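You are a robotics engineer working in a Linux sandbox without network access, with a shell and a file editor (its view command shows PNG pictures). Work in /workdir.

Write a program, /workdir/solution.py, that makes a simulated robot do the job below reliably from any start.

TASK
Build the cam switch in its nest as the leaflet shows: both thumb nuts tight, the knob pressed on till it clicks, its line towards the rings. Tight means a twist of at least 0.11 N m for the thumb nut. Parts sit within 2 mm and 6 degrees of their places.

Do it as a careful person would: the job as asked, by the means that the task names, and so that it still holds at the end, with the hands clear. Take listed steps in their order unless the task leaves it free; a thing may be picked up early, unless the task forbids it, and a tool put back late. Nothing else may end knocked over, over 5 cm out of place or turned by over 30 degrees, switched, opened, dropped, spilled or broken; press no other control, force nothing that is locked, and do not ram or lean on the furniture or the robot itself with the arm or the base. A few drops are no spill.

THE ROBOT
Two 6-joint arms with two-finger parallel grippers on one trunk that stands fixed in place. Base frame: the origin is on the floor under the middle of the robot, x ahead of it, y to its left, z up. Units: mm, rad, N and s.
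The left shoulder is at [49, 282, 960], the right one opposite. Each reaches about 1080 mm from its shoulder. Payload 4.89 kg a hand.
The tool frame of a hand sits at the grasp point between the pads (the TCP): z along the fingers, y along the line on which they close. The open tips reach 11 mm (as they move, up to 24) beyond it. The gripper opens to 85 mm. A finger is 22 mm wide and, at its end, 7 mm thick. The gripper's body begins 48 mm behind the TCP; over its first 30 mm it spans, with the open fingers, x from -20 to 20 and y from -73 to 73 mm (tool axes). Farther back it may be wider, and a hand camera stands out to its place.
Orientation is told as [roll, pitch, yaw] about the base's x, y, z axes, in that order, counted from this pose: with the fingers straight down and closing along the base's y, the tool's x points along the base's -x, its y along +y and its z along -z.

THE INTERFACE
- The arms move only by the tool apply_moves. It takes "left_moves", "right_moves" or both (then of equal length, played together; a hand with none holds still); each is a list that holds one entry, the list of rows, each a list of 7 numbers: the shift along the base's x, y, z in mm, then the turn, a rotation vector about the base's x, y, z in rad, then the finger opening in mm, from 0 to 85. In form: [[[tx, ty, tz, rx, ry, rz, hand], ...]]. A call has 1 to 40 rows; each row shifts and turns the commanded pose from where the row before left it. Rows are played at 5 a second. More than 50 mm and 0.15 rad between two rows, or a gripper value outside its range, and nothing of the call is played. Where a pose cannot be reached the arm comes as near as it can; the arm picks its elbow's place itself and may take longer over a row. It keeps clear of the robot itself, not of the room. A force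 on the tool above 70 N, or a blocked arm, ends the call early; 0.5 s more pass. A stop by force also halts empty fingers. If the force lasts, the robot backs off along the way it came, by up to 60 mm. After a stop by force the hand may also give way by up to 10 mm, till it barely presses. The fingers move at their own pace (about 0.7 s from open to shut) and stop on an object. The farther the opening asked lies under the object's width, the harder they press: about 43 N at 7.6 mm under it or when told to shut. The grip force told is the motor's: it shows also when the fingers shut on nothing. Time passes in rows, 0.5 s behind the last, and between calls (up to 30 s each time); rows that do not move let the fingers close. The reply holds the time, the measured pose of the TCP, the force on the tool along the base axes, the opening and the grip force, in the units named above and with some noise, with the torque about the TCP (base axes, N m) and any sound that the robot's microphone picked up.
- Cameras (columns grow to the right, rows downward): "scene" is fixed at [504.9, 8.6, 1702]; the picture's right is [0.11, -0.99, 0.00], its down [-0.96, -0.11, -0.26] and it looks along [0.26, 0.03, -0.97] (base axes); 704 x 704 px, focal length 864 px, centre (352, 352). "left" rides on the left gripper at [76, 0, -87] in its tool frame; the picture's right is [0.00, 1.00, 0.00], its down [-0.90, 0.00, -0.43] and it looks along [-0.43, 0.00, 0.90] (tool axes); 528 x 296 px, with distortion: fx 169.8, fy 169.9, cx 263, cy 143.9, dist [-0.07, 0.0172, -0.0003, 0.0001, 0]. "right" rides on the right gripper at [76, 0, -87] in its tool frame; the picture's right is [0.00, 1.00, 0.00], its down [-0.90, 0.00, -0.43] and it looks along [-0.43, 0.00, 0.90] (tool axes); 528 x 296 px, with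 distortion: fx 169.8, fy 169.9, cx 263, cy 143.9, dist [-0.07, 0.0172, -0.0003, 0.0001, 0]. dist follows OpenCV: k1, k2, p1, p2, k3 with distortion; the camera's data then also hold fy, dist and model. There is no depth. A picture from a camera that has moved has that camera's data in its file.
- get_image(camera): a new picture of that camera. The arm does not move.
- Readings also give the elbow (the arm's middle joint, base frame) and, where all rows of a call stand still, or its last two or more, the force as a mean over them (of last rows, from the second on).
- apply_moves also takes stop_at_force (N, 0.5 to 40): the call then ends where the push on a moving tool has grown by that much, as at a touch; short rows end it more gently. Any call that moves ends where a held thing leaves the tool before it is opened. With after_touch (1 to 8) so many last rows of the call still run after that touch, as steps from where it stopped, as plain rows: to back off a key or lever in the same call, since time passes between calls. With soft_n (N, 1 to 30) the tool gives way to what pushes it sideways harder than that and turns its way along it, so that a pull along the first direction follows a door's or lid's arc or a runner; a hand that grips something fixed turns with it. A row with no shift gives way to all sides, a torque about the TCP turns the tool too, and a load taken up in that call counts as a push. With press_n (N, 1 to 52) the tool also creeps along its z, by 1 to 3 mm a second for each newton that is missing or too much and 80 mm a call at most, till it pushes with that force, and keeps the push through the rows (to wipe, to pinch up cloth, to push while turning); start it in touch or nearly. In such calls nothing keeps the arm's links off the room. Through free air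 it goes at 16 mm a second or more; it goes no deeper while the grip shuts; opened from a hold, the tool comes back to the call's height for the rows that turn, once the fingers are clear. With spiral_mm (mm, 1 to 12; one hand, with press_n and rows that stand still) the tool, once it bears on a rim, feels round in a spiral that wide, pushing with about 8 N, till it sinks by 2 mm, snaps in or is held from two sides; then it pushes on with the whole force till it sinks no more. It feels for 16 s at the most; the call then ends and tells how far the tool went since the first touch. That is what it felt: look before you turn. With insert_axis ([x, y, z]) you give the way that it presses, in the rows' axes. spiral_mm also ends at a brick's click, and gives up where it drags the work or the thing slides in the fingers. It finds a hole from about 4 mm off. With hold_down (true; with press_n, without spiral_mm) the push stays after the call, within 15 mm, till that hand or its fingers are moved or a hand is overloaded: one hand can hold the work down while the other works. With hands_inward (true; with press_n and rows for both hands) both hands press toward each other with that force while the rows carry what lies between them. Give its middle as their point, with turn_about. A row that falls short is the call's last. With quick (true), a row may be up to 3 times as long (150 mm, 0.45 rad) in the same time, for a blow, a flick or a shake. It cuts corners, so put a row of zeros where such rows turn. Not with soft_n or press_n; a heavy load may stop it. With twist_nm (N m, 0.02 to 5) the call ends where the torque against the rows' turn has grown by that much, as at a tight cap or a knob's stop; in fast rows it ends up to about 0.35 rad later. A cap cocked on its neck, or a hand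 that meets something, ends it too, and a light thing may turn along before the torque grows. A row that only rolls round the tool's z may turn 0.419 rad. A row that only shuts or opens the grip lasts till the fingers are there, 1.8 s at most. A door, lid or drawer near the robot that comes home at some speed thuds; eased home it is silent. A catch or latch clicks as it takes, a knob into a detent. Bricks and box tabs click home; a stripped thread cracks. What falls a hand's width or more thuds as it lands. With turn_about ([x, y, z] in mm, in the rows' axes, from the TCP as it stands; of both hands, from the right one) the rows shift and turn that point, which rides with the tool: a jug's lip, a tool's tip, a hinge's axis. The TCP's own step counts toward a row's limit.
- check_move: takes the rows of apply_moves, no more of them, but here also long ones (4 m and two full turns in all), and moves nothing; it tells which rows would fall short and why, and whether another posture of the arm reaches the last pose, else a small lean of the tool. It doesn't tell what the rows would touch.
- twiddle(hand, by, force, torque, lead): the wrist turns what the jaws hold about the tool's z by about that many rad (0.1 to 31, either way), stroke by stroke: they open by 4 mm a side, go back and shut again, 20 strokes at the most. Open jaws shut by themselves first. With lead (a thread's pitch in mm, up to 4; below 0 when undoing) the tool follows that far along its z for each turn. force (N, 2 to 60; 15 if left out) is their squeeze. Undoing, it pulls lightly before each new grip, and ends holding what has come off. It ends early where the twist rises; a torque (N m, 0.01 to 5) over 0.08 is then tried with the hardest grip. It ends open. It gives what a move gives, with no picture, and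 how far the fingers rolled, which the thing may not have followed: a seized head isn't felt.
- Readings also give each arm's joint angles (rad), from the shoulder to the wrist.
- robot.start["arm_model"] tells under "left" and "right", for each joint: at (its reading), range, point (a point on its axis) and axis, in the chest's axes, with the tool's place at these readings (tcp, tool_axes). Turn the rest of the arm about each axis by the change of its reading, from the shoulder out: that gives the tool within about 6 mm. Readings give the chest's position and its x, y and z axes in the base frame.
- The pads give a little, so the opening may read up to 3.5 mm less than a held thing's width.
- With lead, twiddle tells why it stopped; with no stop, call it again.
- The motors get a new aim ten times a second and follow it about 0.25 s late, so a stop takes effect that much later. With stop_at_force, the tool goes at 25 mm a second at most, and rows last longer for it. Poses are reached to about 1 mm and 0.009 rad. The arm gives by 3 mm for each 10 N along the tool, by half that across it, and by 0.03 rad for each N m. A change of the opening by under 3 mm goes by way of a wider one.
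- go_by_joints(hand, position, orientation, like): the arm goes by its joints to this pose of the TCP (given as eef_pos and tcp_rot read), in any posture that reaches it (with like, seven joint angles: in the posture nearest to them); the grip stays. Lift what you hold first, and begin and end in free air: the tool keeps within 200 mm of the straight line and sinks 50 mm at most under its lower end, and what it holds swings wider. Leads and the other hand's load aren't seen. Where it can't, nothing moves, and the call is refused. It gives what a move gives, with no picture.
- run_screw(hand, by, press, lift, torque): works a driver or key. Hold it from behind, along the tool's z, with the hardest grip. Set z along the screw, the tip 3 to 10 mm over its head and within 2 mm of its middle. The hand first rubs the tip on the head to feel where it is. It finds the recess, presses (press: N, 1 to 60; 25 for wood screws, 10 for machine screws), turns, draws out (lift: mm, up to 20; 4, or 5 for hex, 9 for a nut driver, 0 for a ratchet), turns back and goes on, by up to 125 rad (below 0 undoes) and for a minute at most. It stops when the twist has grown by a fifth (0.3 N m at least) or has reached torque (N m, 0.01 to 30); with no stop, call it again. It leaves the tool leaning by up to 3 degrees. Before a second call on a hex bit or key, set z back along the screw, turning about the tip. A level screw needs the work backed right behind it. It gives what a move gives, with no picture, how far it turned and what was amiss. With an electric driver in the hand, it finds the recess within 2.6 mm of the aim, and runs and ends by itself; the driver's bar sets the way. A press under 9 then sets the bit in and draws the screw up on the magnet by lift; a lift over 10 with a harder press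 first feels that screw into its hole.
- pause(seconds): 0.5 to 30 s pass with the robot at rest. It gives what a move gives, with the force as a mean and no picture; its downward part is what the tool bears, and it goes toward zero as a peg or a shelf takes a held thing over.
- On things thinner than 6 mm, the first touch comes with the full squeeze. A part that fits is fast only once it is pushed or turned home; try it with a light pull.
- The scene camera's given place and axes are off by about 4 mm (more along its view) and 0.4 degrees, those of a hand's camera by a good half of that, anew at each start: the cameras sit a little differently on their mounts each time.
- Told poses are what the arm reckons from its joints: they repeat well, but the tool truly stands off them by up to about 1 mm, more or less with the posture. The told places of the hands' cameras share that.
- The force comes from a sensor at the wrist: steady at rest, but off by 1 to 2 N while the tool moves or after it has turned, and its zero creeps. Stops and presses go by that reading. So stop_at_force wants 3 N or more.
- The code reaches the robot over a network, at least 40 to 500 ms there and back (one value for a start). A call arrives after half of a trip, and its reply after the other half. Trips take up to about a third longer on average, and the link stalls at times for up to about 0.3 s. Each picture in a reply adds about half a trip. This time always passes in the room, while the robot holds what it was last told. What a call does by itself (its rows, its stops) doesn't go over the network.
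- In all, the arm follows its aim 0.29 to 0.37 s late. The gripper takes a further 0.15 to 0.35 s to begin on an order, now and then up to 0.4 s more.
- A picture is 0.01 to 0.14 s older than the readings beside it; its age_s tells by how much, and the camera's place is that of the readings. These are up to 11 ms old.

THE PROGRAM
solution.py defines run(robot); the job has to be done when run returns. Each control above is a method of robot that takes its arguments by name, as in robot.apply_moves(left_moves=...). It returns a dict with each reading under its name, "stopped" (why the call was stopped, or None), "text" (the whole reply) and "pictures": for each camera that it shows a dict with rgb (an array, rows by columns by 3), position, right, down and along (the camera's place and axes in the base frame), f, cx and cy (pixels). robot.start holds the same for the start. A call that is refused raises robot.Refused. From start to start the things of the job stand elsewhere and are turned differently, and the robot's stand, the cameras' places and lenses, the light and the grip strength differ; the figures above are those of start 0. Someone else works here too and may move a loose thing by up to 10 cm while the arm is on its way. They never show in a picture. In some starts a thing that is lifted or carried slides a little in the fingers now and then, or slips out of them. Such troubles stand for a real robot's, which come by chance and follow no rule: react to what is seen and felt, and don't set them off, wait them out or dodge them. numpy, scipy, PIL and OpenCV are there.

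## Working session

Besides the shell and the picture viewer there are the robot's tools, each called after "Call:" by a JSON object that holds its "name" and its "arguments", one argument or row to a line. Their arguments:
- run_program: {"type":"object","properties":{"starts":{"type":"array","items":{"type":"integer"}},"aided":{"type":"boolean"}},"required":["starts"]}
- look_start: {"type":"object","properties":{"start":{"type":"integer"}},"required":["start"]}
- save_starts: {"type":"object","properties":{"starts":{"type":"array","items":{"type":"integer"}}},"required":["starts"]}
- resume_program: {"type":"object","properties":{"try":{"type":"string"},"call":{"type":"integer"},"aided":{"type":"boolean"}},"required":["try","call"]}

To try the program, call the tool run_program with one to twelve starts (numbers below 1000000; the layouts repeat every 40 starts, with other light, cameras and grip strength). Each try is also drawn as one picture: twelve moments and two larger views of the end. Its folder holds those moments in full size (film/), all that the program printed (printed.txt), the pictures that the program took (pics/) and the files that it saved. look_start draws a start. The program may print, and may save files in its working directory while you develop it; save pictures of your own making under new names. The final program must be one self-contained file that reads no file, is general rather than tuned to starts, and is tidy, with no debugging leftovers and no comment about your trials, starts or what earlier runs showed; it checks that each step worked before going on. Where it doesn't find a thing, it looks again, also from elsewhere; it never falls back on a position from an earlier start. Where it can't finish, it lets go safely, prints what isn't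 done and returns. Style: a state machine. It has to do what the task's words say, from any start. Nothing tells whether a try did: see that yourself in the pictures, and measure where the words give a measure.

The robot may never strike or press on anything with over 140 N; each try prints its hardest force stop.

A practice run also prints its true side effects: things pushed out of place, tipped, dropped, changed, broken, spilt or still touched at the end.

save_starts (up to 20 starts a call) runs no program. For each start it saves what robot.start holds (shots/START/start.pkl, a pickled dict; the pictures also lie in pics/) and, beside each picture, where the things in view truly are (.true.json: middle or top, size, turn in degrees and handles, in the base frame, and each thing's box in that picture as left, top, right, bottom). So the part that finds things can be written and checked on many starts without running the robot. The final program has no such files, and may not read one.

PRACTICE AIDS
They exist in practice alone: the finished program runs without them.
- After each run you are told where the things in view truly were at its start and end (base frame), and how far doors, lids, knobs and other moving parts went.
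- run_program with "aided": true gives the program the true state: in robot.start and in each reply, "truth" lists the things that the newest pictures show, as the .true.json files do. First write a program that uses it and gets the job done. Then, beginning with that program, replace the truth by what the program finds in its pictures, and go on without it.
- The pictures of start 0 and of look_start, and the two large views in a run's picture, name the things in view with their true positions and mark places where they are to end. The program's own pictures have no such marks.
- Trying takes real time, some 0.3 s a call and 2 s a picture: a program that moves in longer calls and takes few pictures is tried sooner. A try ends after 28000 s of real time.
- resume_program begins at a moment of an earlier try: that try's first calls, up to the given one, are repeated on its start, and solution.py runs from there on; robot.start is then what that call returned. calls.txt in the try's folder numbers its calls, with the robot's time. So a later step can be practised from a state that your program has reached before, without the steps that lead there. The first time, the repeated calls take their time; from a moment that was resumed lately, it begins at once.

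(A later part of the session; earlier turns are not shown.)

```bash
cd /workdir && cat src/d_arm.py src/e_bench.py
```

```text
# -------------------------------------------------------------------- arms
# A hand's frame sits at the TCP, with z up the hand, y along the closing line and the camera
# towards -x. A stance is the six numbers of that frame, its yaw not wrapped.

class Mishap(Exception):
    """Something went otherwise than planned."""


def stance(x, y, z, yaw=0.0, pitch=0.0, roll=0.0):
    return np.array([x, y, z, yaw, pitch, roll], float)


def at_height(place, z):
    return np.r_[place[:2], z, place[3:]]


def tip_reach(opening):
    """How far the finger tips stand beyond the TCP."""
    return np.sqrt(57.5 ** 2 - (opening / 2 - 5.5) ** 2) - 33.0


HAND_BALLS = ((0, 0, 95, 42), (0, 0, 130, 45), (0, 0, 185, 48), (0, 0, 242, 66), (50, 0, 140, 30),
              (-82, 0, 100, 28), (-55, 0, 125, 25))
PAD_HALF = 11.0
LEAN_RANGE = (-0.6, 1.0)     # beyond it, the camera or the wrist meets the bench


def hand_shape(opening):
    """The fingers and the hand as balls: their middles and radii."""
    tip, pad = -tip_reach(opening), opening / 2
    outer = ((PAD_HALF, pad, tip + 36), (PAD_HALF, pad, tip), (PAD_HALF, pad + 7, tip), (9, pad + 13, tip + 8),
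             (11, pad + 18, tip + 24), (14, pad + 31, tip + 48), (14, 70, 68))
    inner = ((20, pad + 14, tip + 42), (20, pad, tip + 42), (20, 0, 68))
    profile = np.vstack([subdivide(outer, 6), subdivide(inner, 6)])
    fingers = (profile[:, None] * grid(np.linspace(-1, 1, 7), (-1, 1), (1,))).reshape(-1, 3)
    balls = np.vstack([np.c_[fingers, np.zeros(len(fingers))], HAND_BALLS])
    return balls[:, :3], balls[:, 3]


class Arm:
    def __init__(self, robot, side):
        self.robot, self.side = robot, side
        self.reading = robot.start
        self.opening = 85.0
        self.load = None         # width of what it should be holding
        self.sounds = ""
        self.camera = inverse(self.pose) @ View(robot.start["pictures"][side]).pose
        self.calibrated = False
        model = robot.start["arm_model"][side]
        point, axis = np.array(model["point"]), np.array(model["axis"])
        self.base = point[0] + robot.start["chest position"]
        self.span = sum(length(np.cross(point[b] - point[a], axis[1])) for a, b in ((1, 3), (3, 4)))
        self.sidestep = (point[5] - point[0]) @ axis[1]
        self.wrist = abs((point[6] - point[5]) @ axis[5])
        self.tool = abs((model["tcp"] - point[5]) @ axis[6])
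        self.rest = stance(430, self.base[1] * 1.12, BENCH_Z + 250)
        self.take_stock()

    def read(self, name):
        return np.array(self.reading[f"{self.side}_{name}"], float)

    @property
    def pose(self):
        return frame(*self.read("eef_pos"), *self.read("tcp_rot")[::-1])

    @property
    def measured(self):
        return self.stance_of(self.pose)

    def take_stock(self):
        """After a call that moved the arm by itself, the readings are all that is known of its aim."""
        self.stance, self.aim, self.agreed = self.measured, self.measured, 0

    def heading(self, xy):
        """Direction of the arm's plane with the wrist over xy."""
        d = np.asarray(xy)[:2] - self.base[:2]
        return np.arctan2(d[1], d[0]) - np.arcsin(np.clip(self.sidestep / length(d), -1, 1))

    def stance_of(self, pose):
        """The stance for a pose, its yaw counted from the middle of the wrist's range."""
        place = numbers_of(pose)
        heading = self.heading(place)
        place[3] = heading + wrap(place[3] - heading)
        return place

    def stretch(self, place):
        """The share of the arm's span that a stance takes; over 1 it is out of reach."""
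        ahead, side, up = frame(*place)[:3, :3].T
        top = place[:3] + self.tool * up
        heading = self.heading(top)
        across = np.array([-np.sin(heading), np.cos(heading), 0.0])
        link = unit(np.cross(across, up))
        wrist = top - self.wrist * link - self.sidestep * across
        twist = max(abs(np.arctan2(side @ link, ahead @ link)), abs(place[3] - heading))
        return length(wrist - self.base) / self.span if twist < 2.8 and wrist[2] > BENCH_Z + 145 else np.inf

    def look(self):
        picture = self.robot.get_image(camera=self.side)["pictures"][self.side]
        return View(picture, self.pose @ self.camera, lowest_row=165)

    def call(self, control, **arguments):
        """Runs a control and tells why it stopped early, or None."""
        self.reading = getattr(self.robot, control)(**arguments)
        self.sounds += str(self.reading.get("heard") or "")
        if self.load is not None and not self.load - 4.0 < self.read("grip_width") < self.load + 2.5:
            self.load = None
            self.take_stock()
            raise Mishap(f"the {self.side} hand does not hold its part: it is {self.read('grip_width')} mm open")
        return self.reading["stopped"]

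    def move(self, *places, pace=40.0, rest=0, free=True, **options):
        """Goes through the stances; tells whether a stop that the options ask for ended it."""
        path, last = [], self.stance
        for place in places or [last]:
            steps = int(np.ceil(max(1, length((place - last)[:3]) / pace, np.abs(place - last)[3:].sum() / 0.13)))
            path += list(np.linspace(last, place, steps + 1)[1:])
            last = place
        path += [last] * rest
        for first in range(0, len(path), 40):
            leg = [self.aim] + path[first:first + 40]
            rows = [[*(b - a)[:3], *Rotation.from_matrix(frame(*b)[:3, :3] @ frame(*a)[:3, :3].T).as_rotvec(),
                     self.opening] for a, b in zip(leg, leg[1:])]
            stopped = self.call("apply_moves", **{self.side + "_moves": [np.array(rows).tolist()]}, **options)
            self.stance, self.aim = leg[-1].copy(), leg[-1].copy()
            if stopped and "on the row's line" in stopped and length((leg[-1] - leg[1])[:2]) < 0.01:
                self.stance[2] = self.aim[2] = self.pose[2, 3]
            elif stopped or "press_n" in options:
                self.take_stock()
            elif free:
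                self.agreed = min(self.agreed + 1, 5)
                self.aim += (self.measured - self.aim) / self.agreed
            if stopped and not options:
                raise Mishap(stopped)
            if stopped:
                return True
        return False

    def rise(self, z, **options):
        return self.move(at_height(self.stance, z), **options)

    def feel(self, z, force=5.0, pace=1.0):
        """Sinks to z, or till it meets something; tells whether it did."""
        return z < self.stance[2] and self.rise(z, pace=pace, free=False, stop_at_force=force)

    def grip(self, opening, load=None):
        self.opening, self.load = float(opening), load
        if self.call("apply_moves", **{self.side + "_moves": [[[0.0] * 6 + [self.opening]]]}):
            self.take_stock()

    def twiddle(self, by, **options):
        """Turns the nut in its fingers; tells how far, and why it stopped."""
        self.opening, self.load = NUT.grips[0].width + 12, None
        stopped = self.call("twiddle", hand=self.side, by=by, lead=float(np.copysign(THREAD_PITCH, by)), **options)
        self.take_stock()
        return self.reading.get("fingers rolled", 0.0), stopped


# --------------------------------------------------------------- the bench

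@dataclass
class Grasp:
    arm: Arm
    part: Thing
    place: np.ndarray
    width: float
    opening: float
    pitch: float             # of the hand, for setting the part down
    exact: bool              # upright and in the middle, as fitting needs it
    cost: float


DETOUR, NO_GAIN = 10.0, 100.0    # costs of a grasp that is not exact, and of one that leaves the part as it lies


def hold(part, grip, flip, lean, shift):
    """The hand's pose for a grip on a part as it lies, the pitch that sets it down more upright, and a cost."""
    kind = part.kind
    face = part.pose @ frame(yaw=grip.yaw + flip)
    roll = np.arcsin(np.clip(face[2, 1], -1, 1))
    if abs(roll) > 0.6:
        return None
    level = frame(*apply(face, grip.points.mean(0)), np.arctan2(-face[0, 1], face[1, 1]), 0, roll)
    lying = inverse(level) @ part.pose
    tilt = np.arctan2(lying[0, 2], lying[2, 2])
    foot = apply(lying, kind.points)[:, 2].min()
    tips = foot + kind.grip_z if abs(tilt) < 0.5 else max(foot + 1.5, -14)
    pad = level @ frame(shift, 0, tips + (PAD_HALF - 1) * abs(np.sin(lean)), 0, lean)

    # A part rights itself from a small tilt; one on its head goes by way of its side.
    wanted, slack = (lean - tilt, 0.45) if abs(tilt) < 2.3 else (lean - wrap(tilt - PI) - np.copysign(PI / 2, lean), 0.05)
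    pitch = np.clip(wanted, *LEAN_RANGE)
    cost = 30 * abs(pitch - wanted) + 20 * abs(roll)
    if abs(pitch - wanted) > slack:
        pitch, cost = lean, NO_GAIN
    standing = frame(pitch=pitch) @ inverse(pad) @ part.pose
    overhang = apply(standing, kind.points)[:, 2].min() + (PAD_HALF - 1) * abs(np.sin(pitch))
    pad = pad @ frame(z=max(overhang + 0.5, 0) / np.cos(pitch))
    across, _, up = apply(inverse(pad) @ face, grip.points).T
    depth = np.minimum(up, PAD_HALF - np.abs(across)).max()
    return (pad @ frame(z=tip_reach(grip.width)), pitch, cost + 15 / depth) if depth > 2.5 else None


class Bench:
    """What is known of the things on the bench, and where the hands fit between them."""

    def __init__(self, arms):
        self.arms, self.builder = arms, None
        self.z = BENCH_Z
        self.outline = self.nest = self.leaflet = None
        self.built, self.loose = [], []
        self.clutter = []        # what was taken for a part, or met where nothing should be
        self.missed = []         # the stances of grasps that took hold of nothing
        self.scene_error = np.zeros(3)

    # ---- what is where

    @property
    def fixed(self):
        return [thing for thing in (self.nest, self.leaflet) if thing] + self.built

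    @property
    def wanted(self):
        return [step.kind for step in STEPS[len(self.built):]]

    @property
    def top(self):
        """How high the things stand, apart from the leaflet."""
        return max([self.z + 30] + [thing.points[:, 2].max() for thing in self.things(self.leaflet)])

    @property
    def safe_z(self):
        """The height at which an empty hand passes over them."""
        return max(self.top, self.z + ON_SHAFT) + 38

    def things(self, but=None):
        return [thing for thing in self.fixed + self.loose if thing is not but]

    def seated(self, step):
        return Thing(step.kind, self.nest.pose @ frame(*step.seat))

    def stands(self, part):
        return part.tilt < 1e-3 and abs(part.pose[2, 3] - self.z) < 0.1

    def find_fallen(self, views, step, xy, half, least):
        """Finds a step's part on its seat, or lying anyhow on the bench or on another thing within half of xy."""
        kind = step.kind
        others = [thing for thing in self.things() if length(thing.xy - xy) < half + 60 + thing.kind.radius]
        places = grid(*(np.arange(-half, half, 2.5) + middle for middle in xy), self.z + np.arange(4, 105, 2.5))
        gaps = np.min([places[:, 2] - self.z] + [thing.distance(places) for thing in others
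                                                 if thing is not self.leaflet], 0)
        places = places[(gaps > 2) & (gaps < kind.radius + 2) & (self.leaflet.distance(places) > -3)]
        dev_study(views, kind, places, others)  # DEV
        poses = likely_poses(views, kind, places, others) if views and len(places) else ()
        return locate(views, kind, [self.seated(step).pose, *poses], others, self.z, least)

    def chart(self, view, middle, half):
        chart = Chart(view, middle, half, self.z)
        chart.keep_within(np.vstack([circle(1050, *arm.base[:2]) for arm in self.arms]))
        if self.outline is not None:
            chart.keep_within(self.outline)
        for thing in self.fixed + self.clutter:
            chart.cover(thing)
        return chart

    def take_in(self, view):
        """Brings what is known up to date with a wide picture."""
        chart = self.chart(view, (750, 50), 520)
        first_sight = self.nest is None
        if first_sight and not self.find_fixtures(chart):
            return
        before, self.loose = self.loose, []
        for kind in (BLUE, YELLOW, RED, DIAL, PLATE, KNOB, CAM, NUT):
            unseen, seen = [part for part in before if part.kind is kind], []
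            for found in chart.find(kind, self.wanted.count(kind)):
                found.sure = first_sight
                seen.append(next((part for part in unseen if length(part.xy - found.xy) < 9), found))
                unseen = [part for part in unseen if part not in seen]
            self.loose += (seen + unseen)[:self.wanted.count(kind)]

    def find_fixtures(self, chart):
        outline = chart.bench_outline()
        if outline is None:
            return False
        chart.keep_within(outline)
        leaflet = chart.find_leaflet()
        if leaflet is None:
            return False
        chart.cover(leaflet)
        for nest in chart.find(NEST):
            self.outline, self.leaflet, self.nest = outline, leaflet, self.refine(chart.view, [nest])
            self.builder = min(self.arms, key=lambda arm: max(
                length(self.seated(step).xy - arm.base[:2]) for step in STEPS))
        return self.nest is not None

    def refine(self, view, guesses, others=()):
        """The best fit from the guesses of a standing thing, each also turned crosswise."""
        return best_of(fit([view], Thing(guess.kind, guess.pose @ frame(yaw=turn)), (5, 5, 0, 0.2, 0, 0), others)[0]
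                       for guess in guesses for turn in (0, guess.kind.period / 2))

    def correct(self, nest):
        """Moves all that was seen from afar by as much as the nest has turned out to be off."""
        error = nest.middle - self.nest.middle
        for thing in self.things():
            thing.pose = frame(*error) @ thing.pose
        self.outline = self.outline + error[:2]
        self.scene_error += error
        self.nest, self.z = nest, nest.pose[2, 3]

    # ---- where a hand fits

    def clearance(self, places, opening, things=None):
        middles, radii = hand_shape(opening)
        points = np.array([apply(frame(*place), middles) for place in places])
        return min([np.inf] + [(thing.distance(points) - radii).min() for thing in things or self.things()
                               if length(points[..., :2] - thing.xy).min() < thing.kind.radius + 80])

    def route(self, arm, place, z):
        """Stances that take a hand to a place at the height z or over it, drawn back where the way is not free."""
        start, end = (at_height(p, max(p[2], z)) for p in (arm.stance, place))
        routes = [[start, end]] + [[start, *(stance(p[0] - back, *p[1:4]) for p in (start, end)), end]
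                                   for back in (0, 40, 80, 120, 180)]
        for route in routes:
            way = np.vstack([np.linspace(a, b, 12)[1:-1] for a, b in zip(route, route[1:])])
            if max(map(arm.stretch, way)) < 1 and self.clearance(way, arm.opening) > 2:
                return route + [place]
        return routes[0] + [place]

    def skim(self, arm, route, kind, held):
        """Lowers a route to just over what stands on the way, so that a held part has not far to fall."""
        way, heights = subdivide(route, 18), []
        for place in way:
            part = Thing(kind, frame(*place) @ held)
            tops = [thing.points[:, 2].max() for thing in self.things(self.leaflet)
                    if length(thing.xy - part.xy) < thing.kind.radius + length(part.points[:, :2] - part.xy).max() + 6]
            z = place[2] + max([self.z + 12] + tops) + 10 - part.points[:, 2].min()
            while z < place[2] and (arm.stretch(at_height(place, z)) > 1
                                    or self.clearance([at_height(place, z)], arm.load) < 6):
                z += 5
            heights.append(min(z, place[2]))
        way[:, 2] = maximum_filter1d(heights, 3)
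        return way

    def viewpoint(self, arm, target, yaw, back=10.0, pitch=0.0, z=None):
        """The cost and the stance of the view of a point nearest to a wish; back is the camera's distance."""
        z = z or self.safe_z
        changes = grid(np.arange(-8, 9) * 0.4, (0, 0.15, 0.35, -0.15, -0.3, -0.45), (0, -30, 30, 70, 110, 160),
                       np.arange(0, max(self.safe_z - z, 0) + 20, 25))
        costs = np.abs(changes) @ (1.5, 3, 1 / 30, 1 / 50)
        for i in np.argsort(costs):
            turn, nod, farther, higher = changes[i]
            camera = apply(frame(0, 0, 0, yaw + turn, pitch + nod), arm.camera[:3, 3])
            over = apply(frame(*target, yaw + turn), [-back - farther, 0, 0]) - camera
            place = stance(*over[:2], z + higher, yaw + turn, pitch + nod)
            _, down, depth = apply(inverse(frame(*place) @ arm.camera), target)
            both = place, at_height(place, max(place[2], self.safe_z))
            if (-0.62 < down / depth < 0.3 and place[4] >= LEAN_RANGE[0]
                    and max(map(arm.stretch, both)) < 0.995 and self.clearance(both, 85) > 6):
                return costs[i], place
        return np.inf, None

    def plan_grasp(self, part, arms, may_fit=True):
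        """The cheapest grasp of a part, or None."""
        best = None
        leans = np.arange(LEAN_RANGE[0], LEAN_RANGE[1] + 0.01, 0.1).round(2)
        ways = sorted(product(leans, (0, -4, 4, -8, 8, -13, 13)), key=lambda way: 12 * abs(way[0]) + abs(way[1]) / 6)
        for (lean, shift), grip, flip in product(ways, part.kind.grips, (0, PI)):
            true = may_fit and grip.true and lean == shift == 0 and part.tilt < 1e-3
            least = DETOUR * (not true) + 12 * abs(lean) + abs(shift) / 6 + 3 * (not grip.true)
            found = None if best and least > best.cost else hold(part, grip, flip, lean, shift)
            for arm in arms if found else ():
                place = arm.stance_of(found[0])
                cost = least + found[2] + 0.4 * abs(place[3] - arm.heading(place))
                cost += sum(DETOUR * (length((place - miss) * [1, 1, 1, 40, 40, 40]) < 15) for miss in self.missed)
                if arm is not self.builder:
                    cost += 2 + DETOUR * true
                if (best and cost + 1 > best.cost or max(map(arm.stretch, (place, at_height(place, self.safe_z)))) > 0.993
                        or self.clearance([place], grip.width + 2, [part]) < 0):
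                    continue
                descent = [place + stance(0, 0, up) for up in (0, 8, 20, 40)]
                for gap in (8.0, 5.0, 3.0, 2.0):
                    opening = grip.width + 2 * gap
                    if best and cost + 8 / gap > best.cost:
                        break
                    room = self.clearance(descent, opening, [part] + self.things(part))
                    if room > 0.3 and (best is None or cost + 8 / room < best.cost):
                        best = Grasp(arm, part, place, grip.width, opening, found[1],
                                     true and arm is self.builder, cost + 8 / room)
        return best

    def plan_setdown(self, grasp, held):
        """The stance that stands a held part on a free spot where the builder can go on with it, or None."""
        arm, kind = grasp.arm, grasp.part.kind
        spots = grid(np.arange(450, 950, 15.0), np.arange(-400, 500, 15.0), [self.z + 2])
        margins = {LEAFLET: 50, NEST: 15}
        room = np.min([thing.distance(spots) - margins.get(thing.kind, 0) for thing in self.things() + self.clutter]
                      + [[cv2.pointPolygonTest(np.float32(self.outline), spot[:2], True) for spot in spots]], 0)
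        room -= kind.radius
        cost = length(spots[:, :2] - arm.stance[:2]) + 15 * np.maximum(35 - room, 0)
        spots = [spots[i] for i in np.argsort(cost) if room[i] > 6
                 and self.builder.stretch(stance(*spots[i, :2], self.safe_z, self.builder.heading(spots[i]))) < 0.96]
        for spot, turn in product(spots[:20] + spots[20::15], (0, 1, -1, 2, -2, 3, -3, 4)):
            yaw = arm.stance[3] + arm.heading(spot) - arm.heading(arm.stance) + turn * PI / 4
            hanging = Thing(kind, frame(0, 0, 0, yaw, grasp.pitch) @ held)
            hand = frame(*(spot[:2] - hanging.xy), self.z - hanging.points[:, 2].min(), yaw, grasp.pitch)
            place = arm.stance_of(hand)
            both = place, at_height(place, self.safe_z + 20)
            if max(map(arm.stretch, both)) > 0.99 or self.clearance(both, grasp.width + 16) < 4:
                continue
            if hanging.tilt < 0.5:
                return place
            sequel = self.plan_grasp(Thing(kind, hand @ held), [self.builder])
            if sequel and sequel.cost < NO_GAIN:
                return place
        return None
```

```bash
cd /workdir && cat src/f_job.py
```

```text
# ----------------------------------------------------------------- the job

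PATIENCE = 14            # visits to one state within one step of the leaflet
NUT_TORQUE = 0.16        # asked for, to be safely over the task's 0.11
NUT_RUN = 25.0           # a nut that runs down its rod turns by more than this


class State(Enum):
    SURVEY = auto()      # look over the bench with the scene camera
    SEARCH = auto()      # look for what is missing with the hands' cameras
    CHOOSE = auto()      # pick the next part, and a hand and a grasp for it
    CALIBRATE = auto()   # measure a hand's camera against the nest
    STUDY = auto()       # find out how a doubtful part lies
    MEASURE = auto()     # measure a standing part from above
    GRASP = auto()
    SHIFT = auto()       # stand the held part on a free spot
    INSPECT = auto()     # look at the held part, over its seat
    INSERT = auto()
    TIGHTEN = auto()
    PRESS = auto()
    VERIFY = auto()      # look whether the part sits
    RECOVER = auto()     # get clear after a mishap
    FINISH = auto()      # let go and take the hands away
    END = auto()


class Job:
    def __init__(self, robot):
        self.robot = robot
        self.arms = [Arm(robot, side) for side in ("left", "right")]
        self.bench = Bench(self.arms)
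        self.arm = self.arms[0]  # the one at work
        self.doubtful = self.grasp = None
        self.held = None         # the held part's pose in the hand's frame
        self.fast = False        # the step's nut is tight, or its knob has clicked
        self.turned = 0.0
        self.visits = Counter()

    def run(self):
        state = State.SURVEY
        while state is not State.END:
            self.visits[state] += 1
            if self.visits[state] > PATIENCE:
                state = State.FINISH
            try:
                state = getattr(self, "do_" + state.name.lower())()
            except (Mishap, self.robot.Refused) as trouble:
                print(f"{state.name.lower()}: {trouble}")
                state = State.END if self.visits[State.FINISH] > 2 else State.RECOVER
        missing = ", ".join(kind.name for kind in self.bench.wanted)
        print(f"Not done; still to be fitted: {missing}." if missing else "The cam switch is built.")

    @property
    def step(self):
        return STEPS[len(self.bench.built)]

    # ---- moving about

    @property
    def travel_z(self):
        if self.held is None:
            return self.bench.safe_z
        points = apply(self.held, self.grasp.part.kind.points)
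        return self.bench.top + 14 + (-points[:, 2].min() if self.grasp.exact else length(points).max())

    def park(self, arm):
        if length((arm.stance - arm.rest)[:3]) > 5:
            arm.move(*self.bench.route(arm, arm.rest, self.travel_z), rest=1)

    def travel(self, place):
        for arm in self.arms:
            if arm is not self.arm:
                self.park(arm)
        route = self.bench.route(self.arm, place, self.travel_z)
        if self.held is None:
            self.arm.move(*route, rest=1)
        else:
            self.arm.move(*self.bench.skim(self.arm, route[:-1], self.grasp.part.kind, self.held), place,
                          pace=20, rest=1)
        error = self.arm.measured - place
        if length(error[:3]) > 6 or length(error[3:]) > 0.06:
            self.arm.take_stock()
            raise Mishap(f"the {self.arm.side} hand did not get where it was sent")

    def look(self, target, yaws, **wish):
        """Pictures of a point, one for each yaw of the hand for which there is a viewpoint."""
        views = []
        for yaw in yaws:
            place = self.bench.viewpoint(self.arm, target, yaw, **wish)[1]
            if place is not None:
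                self.arm.opening = 85.0
                self.travel(place)
                views.append(self.arm.look())
        return views

    def look_round(self, target, **wish):
        return self.look(target, self.arm.heading(target) + np.linspace(-2.6, 2.6, 6), **wish)

    def let_go(self, opening):
        self.arm.grip(opening)
        z, self.held = max(self.travel_z, self.bench.safe_z), None
        self.arm.rise(z, pace=25)

    # ---- deciding

    def work_with(self, arm, state):
        self.arm = arm
        return state if arm.calibrated else State.CALIBRATE

    def best_eye(self, target):
        return min(self.arms, key=lambda arm: self.bench.viewpoint(arm, target, arm.heading(target) + 2, back=100)[0]
                   + (arm is not self.bench.builder))

    def off_seat(self, part):
        """How far a part is beside its seat, over it, and turned from it."""
        x, y, z, yaw, *_ = numbers_of(inverse(self.bench.seated(self.step).pose) @ part.pose)
        return np.hypot(x, y), z, 0.0 if part.kind is NUT else abs(wrap(yaw, part.kind.period))

    def sits(self, part):
        beside, over, turned = self.off_seat(part)
        down = over < (13 if part.kind is CAM else 3)      # the next deck takes a cam down with it
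        return beside < 2.5 and down and turned < 0.15 and (self.fast or part.kind not in (NUT, KNOB))

    def next_step(self):
        self.bench.built.append(self.bench.seated(self.step))
        self.bench.clutter, self.bench.missed = [], []
        self.fast, self.turned, self.visits = False, 0.0, Counter()
        return State.SURVEY if self.bench.wanted else State.FINISH

    # ---- states

    def do_survey(self):
        for arm in self.arms:
            self.park(arm)
        view = View(self.robot.get_image(camera="scene")["pictures"]["scene"])
        view.pose[:3, 3] += self.bench.scene_error
        self.bench.take_in(view)
        dev_loose(self.bench)  # DEV
        return State.CHOOSE

    def do_search(self):
        bench = self.bench
        if self.visits[State.SEARCH] > 6:
            return State.FINISH
        if bench.nest is None:
            self.arm = self.arms[self.visits[State.SEARCH] % 2]
            self.travel(stance(620, self.arm.base[1] / 4, bench.z + LEAFLET_TOP + 60))
            bench.take_in(self.arm.look())
            return State.SURVEY
        part = self.search_nest() if self.visits[State.SEARCH] % 2 else self.search_bench()
        if part is None:
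            return State.SURVEY
        dev_seen("found", part, part.middle[2], np.degrees(part.tilt))  # DEV
        bench.loose.append(Thing(part.kind, part.pose, sure=False))
        return State.CHOOSE

    def search_nest(self):
        bench = self.bench
        self.arm = bench.builder
        views = self.look_round(bench.nest.middle, back=85, z=bench.safe_z + 15)
        return bench.find_fallen(views, self.step, bench.nest.xy, 85, 0.55)

    def search_bench(self):
        bench = self.bench
        bench.clutter = []
        spots = [spot for spot in bench.nest.middle + grid(np.arange(-180, 200, 120), np.arange(-420, 450, 120), [0])
                 if cv2.pointPolygonTest(np.float32(bench.outline), spot[:2], False) > 0]
        for spot in sorted(spots, key=lambda spot: length(spot - bench.nest.middle)):
            self.arm = self.best_eye(spot)
            for view in self.look(spot, [self.arm.heading(spot)], back=40):
                chart = bench.chart(view, spot[:2], 150)
                for part in bench.loose:
                    chart.cover(part)
                for part in chart.find(self.step.kind, least=0.4):
                    return part
        return None

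    def do_choose(self):
        bench = self.bench
        if not bench.wanted:
            return State.FINISH
        if bench.nest is None:
            return State.SEARCH
        if not bench.builder.calibrated:
            return self.work_with(bench.builder, State.CHOOSE)
        parts = [part for part in bench.loose if part.kind is self.step.kind]
        self.doubtful = next((part for part in parts if not part.sure), None)
        if self.doubtful:
            return self.work_with(self.best_eye(self.doubtful.middle), State.STUDY)
        if len(parts) < bench.wanted.count(self.step.kind):
            return State.SEARCH
        parts = [part for part in parts if not bench.stands(part)] or parts
        plans = [bench.plan_grasp(part, self.arms) for part in parts]
        if not any(plans):
            plans = [bench.plan_grasp(other, self.arms, may_fit=False) for other in bench.loose
                     if other not in parts and other.distance(parts[0].points).min() < 30]
        if not any(plans):
            bench.loose.remove(parts[0])
            raise Mishap(f"no hand gets at the {self.step.kind.name}")
        self.grasp = min(filter(None, plans), key=lambda plan: plan.cost)
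        return self.work_with(self.grasp.arm, State.MEASURE if bench.stands(self.grasp.part) else State.GRASP)

    def do_calibrate(self):
        arm, bench, nest = self.arm, self.bench, self.bench.nest
        heading = arm.heading(nest.xy)
        wishes = ((-2.6, 15), (-2.6, 90), (-1.5, 25), (0, 100), (0, 25), (1.5, 25), (2.6, 90), (2.6, 15))
        views = [view for turn, back in (wishes if arm is bench.builder else wishes[2:6])
                 for view in self.look(nest.middle, [heading + turn], back=back)]
        spread = (0.5, 0.5, 0.5, 0, 0, 0)
        if arm is bench.builder:
            nest = best_of(bench.refine(view, [guess]) for view in views
                           for guess in Chart(view, nest.xy, 110, bench.z).find(NEST))
            if nest is None or nest.score < 0.6:
                self.bench = Bench(self.arms)
                raise Mishap("the nest is not where it seemed to be")
            nest.pose[2, 3] = self.touch_floor(nest) - NEST_FLOOR
            spread = (10, 10, 0, 0.1, 0, 0)
        nest, nudge = fit(views, nest, spread, bench.built, (9, 6, 4, 2.5, 1.5), (3, 3, 4, 0.005, 0.005, 0.005))
        print("   calibrated", arm.side, len(views), numbers_of(nudge) * [1, 1, 1, 1e3, 1e3, 1e3], nest.score, numbers_of(nest.pose))  # DEV
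        if nest.score < 0.6 and self.visits[State.CALIBRATE] < 3:
            raise Mishap("the pictures of the nest do not agree")
        arm.camera, arm.calibrated = arm.camera @ nudge, True
        if arm is bench.builder:
            bench.correct(nest)
        return State.CHOOSE

    def touch_floor(self, nest):
        """The height of the nest's floor, felt with the finger tips."""
        arm, bench = self.arm, self.bench
        arm.opening = 10.0
        z = bench.z + NEST_FLOOR + tip_reach(arm.opening)
        place = max((stance(*nest.xy, z, arm.heading(nest.xy) + turn) for turn in (1.6, 0.8, 0, -0.8)),
                    key=lambda place: min(bench.clearance([place], arm.opening, bench.things(bench.nest)), 25))
        self.travel(at_height(place, bench.safe_z))
        if arm.feel(z + 12, 10, 5) or not arm.feel(z - 12):
            raise Mishap("the nest's floor is not where it should be")
        return arm.pose[2, 3] - tip_reach(arm.opening) + 0.2

    def do_study(self):
        bench, guess, kind = self.bench, self.doubtful, self.doubtful.kind
        views = self.look_round(guess.middle, back=100, pitch=-0.35, z=guess.middle[2] + 2.5 * kind.radius + 26)
        bench.loose.remove(guess)
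        part = bench.find_fallen(views, self.step, guess.xy, 20 + kind.radius / 2, 0.66 if kind.dim else 0.75)
        if part is None:
            bench.clutter.append(guess)
            return State.SURVEY
        dev_seen("studied", part, part.middle[2], np.degrees(part.tilt))  # DEV
        beside, over, turned = self.off_seat(part)
        engaged = kind is not PLATE and self.step.seat[2] + over < self.step.entry - 1
        if part.tilt < 0.3 and self.sits(part):
            return self.next_step()
        if part.tilt < 0.3 and engaged and beside < 4 and turned < 0.3:
            part.pose = frame(z=over) @ bench.seated(self.step).pose
        elif part.tilt < 0.03 + 2.5 / kind.radius and part.pose[2, 3] < bench.z + 2.5:
            part.pose = frame(*part.xy, bench.z, yaw_of(part.pose))
        bench.loose.append(part)
        return State.CHOOSE

    def do_measure(self):
        bench, part = self.bench, self.grasp.part
        for view in self.look(part.middle, [self.grasp.place[3]]):
            found = bench.chart(view, part.xy, 110).find(part.kind, 3, 0.55)
            near = [guess for guess in found if length(guess.xy - part.xy) < 15]
            seen = bench.refine(view, near + [part], bench.things(part))
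            dev_seen("measure", seen, len(near), seen.xy - part.xy)  # DEV
            if not near or seen.score < 0.6:
                break
            part.pose = seen.pose
            for other in bench.loose:
                if other is not part and bench.stands(other) and other.distance(part.points).min() < 40:
                    seen = bench.refine(view, [other], bench.things(other))
                    other.pose = seen.pose if seen.score > 0.7 else other.pose
            self.grasp = bench.plan_grasp(part, self.arms, part.kind is self.step.kind)
            return State.GRASP if self.grasp and self.grasp.arm is self.arm else State.CHOOSE
        bench.loose.remove(part)
        raise Mishap(f"the {part.kind.name} does not stand where it was seen")

    def do_grasp(self):
        arm, bench, grasp, part = self.arm, self.bench, self.grasp, self.grasp.part
        arm.opening = max(grasp.opening, 50.0)
        self.travel(at_height(grasp.place, self.travel_z))
        hover = grasp.place + stance(0, 0, 35)
        if bench.clearance([hover], arm.opening) > 4:
            arm.move(hover, rest=1)
        bench.loose.remove(part)
        again = fit([arm.look()], part, (5, 5, 0, 0.2, 0, 0), bench.things())[0]
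        dev_seen("again", again, again.xy - part.xy, grasp.place[3:], grasp.pitch, grasp.opening - grasp.width, grasp.exact, grasp.cost)  # DEV
        if again.score < 0.42 or length(again.xy - part.xy) > (2.5 if grasp.exact else 4):
            raise Mishap(f"the {part.kind.name} is no longer where it was measured")
        bench.missed.append(grasp.place)
        arm.grip(grasp.opening)
        if arm.feel(grasp.place[2], 8, 5) and arm.pose[2, 3] > grasp.place[2] + 2:
            raise Mishap(f"the fingers met something over the {part.kind.name}")
        self.held = inverse(frame(*arm.pose[:3, 3], *grasp.place[3:])) @ part.pose
        self.held[1, 3] -= apply(self.held, part.kind.middle)[1]
        arm.grip(0, grasp.width)
        print("   gripped", arm.read("grip_width"), arm.read("gripper_force"), arm.read("ft_force"), arm.pose[:3, 3] - grasp.place[:3])  # DEV
        if grasp.exact and not bench.stands(part):
            return State.INSERT
        if not bench.stands(part) and arm.rise(arm.stance[2] + 12, pace=3, free=False, stop_at_force=12):
            arm.load = None
            raise Mishap(f"the {part.kind.name} does not come free")
        bench.missed.pop()
        return State.INSPECT if grasp.exact else State.SHIFT

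    def do_shift(self):
        arm, bench, kind = self.arm, self.bench, self.grasp.part.kind
        place = bench.plan_setdown(self.grasp, self.held)
        if place is None:
            place = self.grasp.place
        self.travel(place + stance(0, 0, 22))
        arm.feel(place[2] + 12, 10, 5) or arm.feel(place[2] - 3)
        part = Thing(kind, arm.pose @ self.held)
        print("   set down", place, "gap", part.points[:, 2].min() - bench.z, arm.read("ft_force"))  # DEV
        if part.points[:, 2].min() > bench.z + 8.5 and not bench.clutter:
            bench.clutter.append(Thing(kind, frame(*part.xy, bench.z)))
            raise Mishap("the spot is not free")
        self.let_go(self.grasp.width + 16)
        bench.loose.append(Thing(kind, frame(*part.xy, bench.z, yaw_of(part.pose)), sure=self.grasp.part.tilt < 0.5))
        return State.CHOOSE

    def do_inspect(self):
        arm, kind = self.arm, self.step.kind
        seat = self.bench.seated(self.step).pose
        places = [arm.stance_of(seat @ frame(yaw=turn) @ inverse(self.held))
                  for turn in np.arange(0, 2 * PI - 0.01, kind.period)]
        rods = yaw_of(seat) + np.arctan2(*RODS[0][::-1])
        place = min(places, key=lambda p: abs(p[3] - arm.heading(p)) + 4 * abs(wrap(p[3] - rods, PI)))
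        dev_fault(self, "carry", place)  # DEV
        self.travel(at_height(place, self.travel_z))
        view, thought = arm.look(), arm.pose @ self.held
        seen = best_of(fit([view], Thing(kind, frame(z=-slide) @ thought), (0.2, 0.2, 4, 0.02, 0, 0))[0]
                       for slide in (0, 6))
        slide = thought[2, 3] - seen.pose[2, 3]
        dev_held(arm, kind, self.held, slide, seen.score)  # DEV
        askew = abs(slide) > 3 or seen.score < 0.4
        return State.SHIFT if askew and self.visits[State.INSPECT] < 3 else State.INSERT

    def do_insert(self):
        arm, step = self.arm, self.step
        lift = self.bench.z - self.held[2, 3]            # from a height of the part's foot to the TCP's
        goal = step.seat[2] - 2
        if step.kind is CAM:                             # the fingers do not fit into the deck's well
            goal = step.seat[2] + 12 - step.kind.grip_z
        arm.sounds = ""
        dev_fault(self, "insert")  # DEV
        legs = ((step.entry + 5, 10, 4), (step.entry - 3, 14, 1), (goal, 10, 2.5))
        if step.kind is NUT:
            legs = legs[0], (goal, 4, 1)
        any(arm.feel(lift + foot, force, pace) for foot, force, pace in legs)
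        dev_arm("down", arm, lift)  # DEV
        if arm.pose[2, 3] - lift > step.entry - 2.5 and self.visits[State.INSERT] > 1:
            arm.move(rest=4, press_n=10, spiral_mm=2.5)
            dev_arm("spiral", arm, lift)  # DEV
            arm.feel(lift + goal, *legs[-1][1:])
        foot = arm.pose[2, 3] - lift
        if foot > step.entry - 2.5:
            raise Mishap(f"the {step.kind.name} does not go on")
        if step.kind in (NUT, KNOB):
            return State.TIGHTEN if step.kind is NUT else State.PRESS
        if foot > goal + 4:
            arm.feel(lift + goal, 25)
            dev_arm("pushed", arm, lift)  # DEV
        self.let_go(self.grasp.width + 10)
        return State.VERIFY

    def do_tighten(self):
        arm, stopped = self.arm, None
        lift, self.held = self.bench.z - self.held[2, 3], None
        while not stopped and self.turned < 3 * NUT_RUN:
            dev_twist(self)  # DEV
            rolled, stopped = arm.twiddle(NUT_RUN, torque=NUT_TORQUE)
            dev_arm("twiddled", arm, lift)  # DEV
            self.turned += max(rolled, 1.0)
        self.fast = stopped is not None and ("torque" in stopped or "hard" in stopped)
        dev_twisted(self)  # DEV
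        arm.rise(self.travel_z, pace=25)
        return State.VERIFY

    def do_press(self):
        arm = self.arm
        for force in (20, 35):
            arm.feel(arm.stance[2] - force, force)
            dev_arm("pressed", arm, self.bench.z - self.held[2, 3])  # DEV
            self.fast = self.fast or "snap" in arm.sounds or "click" in arm.sounds
            if self.fast:
                break
        self.fast = self.fast or abs(self.off_seat(Thing(KNOB, arm.pose @ self.held))[1]) < 1
        self.let_go(self.grasp.width + 10)
        return State.VERIFY

    def do_verify(self):
        bench, seated = self.bench, self.bench.seated(self.step)
        z = max(bench.safe_z, seated.points[:, 2].max() + 38)
        views = [view for back in (76, 10) for view in self.look(seated.pose[:3, 3], [self.arm.stance[3]], back=back, z=z)]
        seen = fit(views, seated, (2, 2, 3, 0.05, 0, 0), bench.fixed)[0]
        dev_seen("seated", seen, self.off_seat(seen))  # DEV
        if seen.score < 0.5 or not self.sits(seen):
            raise Mishap(f"the {seen.kind.name} does not seem to sit")
        return self.next_step()

    def do_recover(self):
        arm = self.arm
        if arm.load is None and self.held is not None:
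            self.held = None
            arm.grip(self.grasp.opening)
        arm.rise(max(arm.stance[2], self.travel_z + 15), pace=25)
        return State.SURVEY if self.held is None else State.SHIFT

    def do_finish(self):
        self.visits[State.FINISH] += 1
        if self.arm.load is not None:
            self.do_shift()
        for arm in self.arms:
            self.park(arm)
        return State.END


def run(robot):
    Job(robot).run()
```

```bash
cd /workdir && cat mk.sh w/x_keys.py w/x_fast.py w/x_a.py w/dev.py w/ed.py
```

```text
#!/bin/bash
cd /workdir; cat src/*.py w/x_keys.py $1 w/dev.py > solution.py; python3 -m py_compile solution.py; date

CFG={"keys":{(589, 244, 1043, 646, -281, 979): 0, (595, 226, 989, 666, -279, 1063): 1, (556, 66, 1055, 611, -399, 1024): 2, (612, 464, 968, 614, -170, 1051): 3, (498, 353, 1044, 550, -108, 1004): 4, (672, 338, 1048, 650, -235, 1034): 5, (620, 296, 1044, 640, -341, 995): 6, (722, 357, 984, 567, -214, 1057): 7, (698, 256, 996, 714, -240, 993): 8, (541, 148, 1037, 511, -322, 970): 9, (668, 273, 1013, 556, -361, 988): 10, (575, 221, 1028, 579, -235, 1067): 11, (535, 168, 1029, 534, -172, 1076): 12, (596, 196, 967, 599, -212, 1012): 13, (535, 168, 1056, 653, -346, 1035): 14, (507, 327, 1015, 554, -87, 1050): 15, (662, 183, 1016, 533, -331, 1058): 16, (678, 257, 1004, 679, -367, 1019): 17, (635, 326, 1019, 634, -210, 982): 18, (581, 134, 992, 648, -297, 1051): 19}}
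def patch():
    def tighten(self):
        self.let_go(self.grasp.width+10); return self.next_step()
    Job.do_tighten=tighten
CFG['all']={'drops':{0:1,1:1,2:1,4:1,5:1,6:1,7:1,8:2,9:1,10:2},'calls':1100}

# ---- dev wrapper
import pickle as _pk, traceback as _tb, time as _tm, os as _os
CFG=globals().get('CFG',{})
class _Rec:
    def __init__(s,robot): s._r=robot; s.start=robot.start; s.Refused=robot.Refused; s.log=[('start',{},robot.start)]; s.truth=robot.start.get('truth'); s.t=0; s.wall={}; s.extra=[]
    def __getattr__(s,name):
        f=getattr(s._r,name)
        def g(**kw):
            t0=_tm.time(); r=f(**kw); s.wall[name]=s.wall.get(name,0)+_tm.time()-t0; s.log.append((name,kw,r))
            if r.get('truth'): s.truth=r['truth']
            s.t=r.get('time',s.t)
            extra={k:v for k,v in r.items() if not k.startswith(('left','right','chest','stopped in row')) and k not in('text','time','truth','pictures','taken','stopped')}
            if r.get('stopped') and 'as much as was asked' not in r['stopped']: extra['stopped']=r['stopped'][:160]
            if extra: print(f'  [{len(s.log)-1} {name} t={s.t}]',extra)
            return r
        return g
_run=run
import builtins as _bi
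_out=[]
def print(*a): _out.append(' '.join(str(x) for x in a))
class _Stop(BaseException): pass
def run(robot):
    global REC,PLAN,RNG
    np.set_printoptions(suppress=True,precision=2,linewidth=200)
    REC=_Rec(robot)
    key=tuple(int(round(x)) for x in list(robot.start['left_eef_pos'])+list(robot.start['right_eef_pos']))
    PLAN=dict(CFG.get('all',{})); PLAN.update(CFG.get(CFG.get('keys',{}).get(key),{})); print('plan',key,PLAN); RNG=np.random.default_rng([abs(k) for k in key]+[PLAN.get('seed',0)])
    try: _run(REC)
    except _Stop: print('stopped by plan')
    except Exception: print('CRASH',_tb.format_exc())
    print('wall',{k:round(v) for k,v in REC.wall.items()},'cpu',round(_tm.process_time()),'calls',len(REC.log),_out[-1][-400:])
    _pk.dump(REC.log,open('log.pkl','wb')); _pk.dump(REC.extra,open('extra.pkl','wb')); open('dev.txt','w').write('\n'.join(_out)+'\n'); _bi.print(_out[-1][-500:])
_names={'shaft plate':'shaft plate','blue contact deck':'blue deck','red contact deck':'red deck','yellow contact deck':'yellow deck','dial plate':'dial plate','switch cam':'cam','thumb nut':'thumb nut','bar knob':'knob'}
def _true(kind,pose):
    c=apply(pose,[0,0,36 if kind is PLATE else 8 if kind is NUT else kind.middle[2]])
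    T=[t for t in (REC.truth or []) if _names.get(t['name'])==kind.name]
    if not T: return None,c
    return min(T,key=lambda t:length(np.array(t['centre'])-c)),c
def dev_seen(tag,thing,*a):
    t,c=_true(thing.kind,thing.pose)
    print('  ',tag,thing.kind.name,thing.xy,f'{thing.score:.2f}',*[np.round(np.array(x,float),2) for x in a],'| true-est',None if t is None else (np.round(t['centre']-c,1).tolist(),round(float(np.degrees(wrap(np.radians(t['yaw'])-yaw_of(thing.pose),thing.kind.period))),1),t['tilt']))
def dev_loose(bench):
    odd=[]
    for p in bench.loose:
        t,c=_true(p.kind,p.pose)
        if not p.sure or (REC.truth and (t is None or length(np.array(t['centre'])-c)>6)): odd.append((p.kind.name,p.xy.round().tolist(),round(p.score,2),p.sure,t and t['centre']))
    miss=Counter(k.name for k in bench.wanted)-Counter(p.kind.name for p in bench.loose)
    if odd or miss: print('   loose odd',odd,'missing',dict(miss))
def dev_held(arm,kind,held,slide,score):
    t,c=_true(kind,arm.pose@held)
    REC.extra.append(('held',len(REC.log)-1,arm.side,kind.name,arm.pose@arm.camera,arm.pose@held))
    print('   held',numbers_of(held)[:3],f'slide {slide:.1f} score {score:.2f}','w',arm.read('grip_width'),*(('true-est in hand',arm.pose[:3,:3].T@(t['centre']-c),'tilt',t['tilt']) if t else ()))
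def dev_arm(tag,arm,lift):
    print('  ',tag,f'foot {arm.pose[2,3]-lift:.1f}',arm.pose[:2,3],arm.read('tcp_rot').tolist(),'F',arm.read('ft_force'),'T',arm.read('torque').tolist(),'w',arm.read('grip_width'),'stop' if arm.reading['stopped'] else '')
def dev_study(views,kind,places,others):
    REC.extra.append(('study',len(REC.log)-1,[dict(rgb=np.uint8(v.rgb),pose=v.pose,f=v.focal[0],fy=v.focal[1],cx=v.centre[0]+.5,cy=v.centre[1]+.5,dist=v.dist) for v in views],kind.name,np.float32(places),[(o.kind.name,o.pose) for o in others],REC.truth))
    print('   study',kind.name,len(views),'views, truth',[(t['centre'],t['yaw'],t['tilt']) for t in REC.truth or [] if _names.get(t['name'])==kind.name])
def dev_found(found,evidence,filled):
    for p in sorted(found,key=evidence)[::-1][:3]: print('     cand',p.middle,f'tilt {np.degrees(p.tilt):.0f} score {p.score:.2f} ev {evidence(p):.0f} fill {filled(p):.2f}')
def dev_fault(job,phase,place=None):
    k=(len(job.bench.built),phase); arm=job.arm
    if phase=='carry' and PLAN.get('drops',{}).get(k[0],0)>0:
        PLAN['drops'][k[0]]-=1; frac=RNG.uniform(*PLAN.get('frac',(0,1))); real=arm.call; print('   FAULT',k,round(frac,2))
        tilt=RNG.normal(0,PLAN.get('tilt',.08),2)
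        def call(control,**kw):
            del arm.call
            rows=kw[arm.side+'_moves'][0]; mv=list(range(1,len(rows))); j=mv[int(frac*len(mv))]
            rows.insert(1,[0.,0.,0.,*np.clip(tilt,-.1,.1).tolist(),0.,0.]); j+=1
            rows=(rows+[[0.]*7]*3)[:j+2]+[[0.]*7]*2
            for r in rows[j:]: r[6]=min(85,job.grasp.width+20)
            arm.reading=REC.apply_moves(**{arm.side+'_moves':[rows]}); arm.load=None; arm.take_stock(); raise Mishap('dropped on purpose')
        for a in job.arms:
            if a is not arm: job.park(a)
        arm.call=call; job.visits.clear()
    f=PLAN.pop(k,None)
    if f is None: return
    print('   FAULT',k,f)
    def drop():
        arm.reading=REC.apply_moves(**{arm.side+'_moves':[[[0.]*6+[job.grasp.width+14]]*4]}); arm.grip(0,arm.load)
    if phase=='lift':
        arm.move(arm.stance+stance(0,0,f[0]),arm.stance+stance(0,0,f[0],0,f[1])); drop()
    if phase=='carry':
        job.travel(at_height(place+stance(f[0],f[1],0,0,f[2]),job.travel_z)); drop()
    if phase=='insert':
        arm.move(arm.stance+stance(*f)); job.visits[State.INSERT]+=1
def dev_twist(job):
    pass
def dev_twisted(job):
    pass
def _trace(name,f):
    def g(self):
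        print(f'{name[3:].upper()} step {len(self.bench.built)} call {len(REC.log)-1} t={REC.t}')
        if len(REC.log)>PLAN.get('calls',900) or len(self.bench.built)>=PLAN.get('until',99): raise _Stop()
        return f(self)
    return g
if 'Job' in globals():
    if 'patch' in globals(): patch()
    for _n in [n for n in dir(Job) if n.startswith('do_')]: setattr(Job,_n,_trace(_n,getattr(Job,_n)))
def sub(f,*pairs):
    p='/workdir/'+(f if '/' in f else 'src/'+f); s=open(p).read()
    for a,b in zip(pairs[::2],pairs[1::2]):
        assert s.count(a)==1,(s.count(a),a); s=s.replace(a,b)
    open(p,'w').write(s)
```

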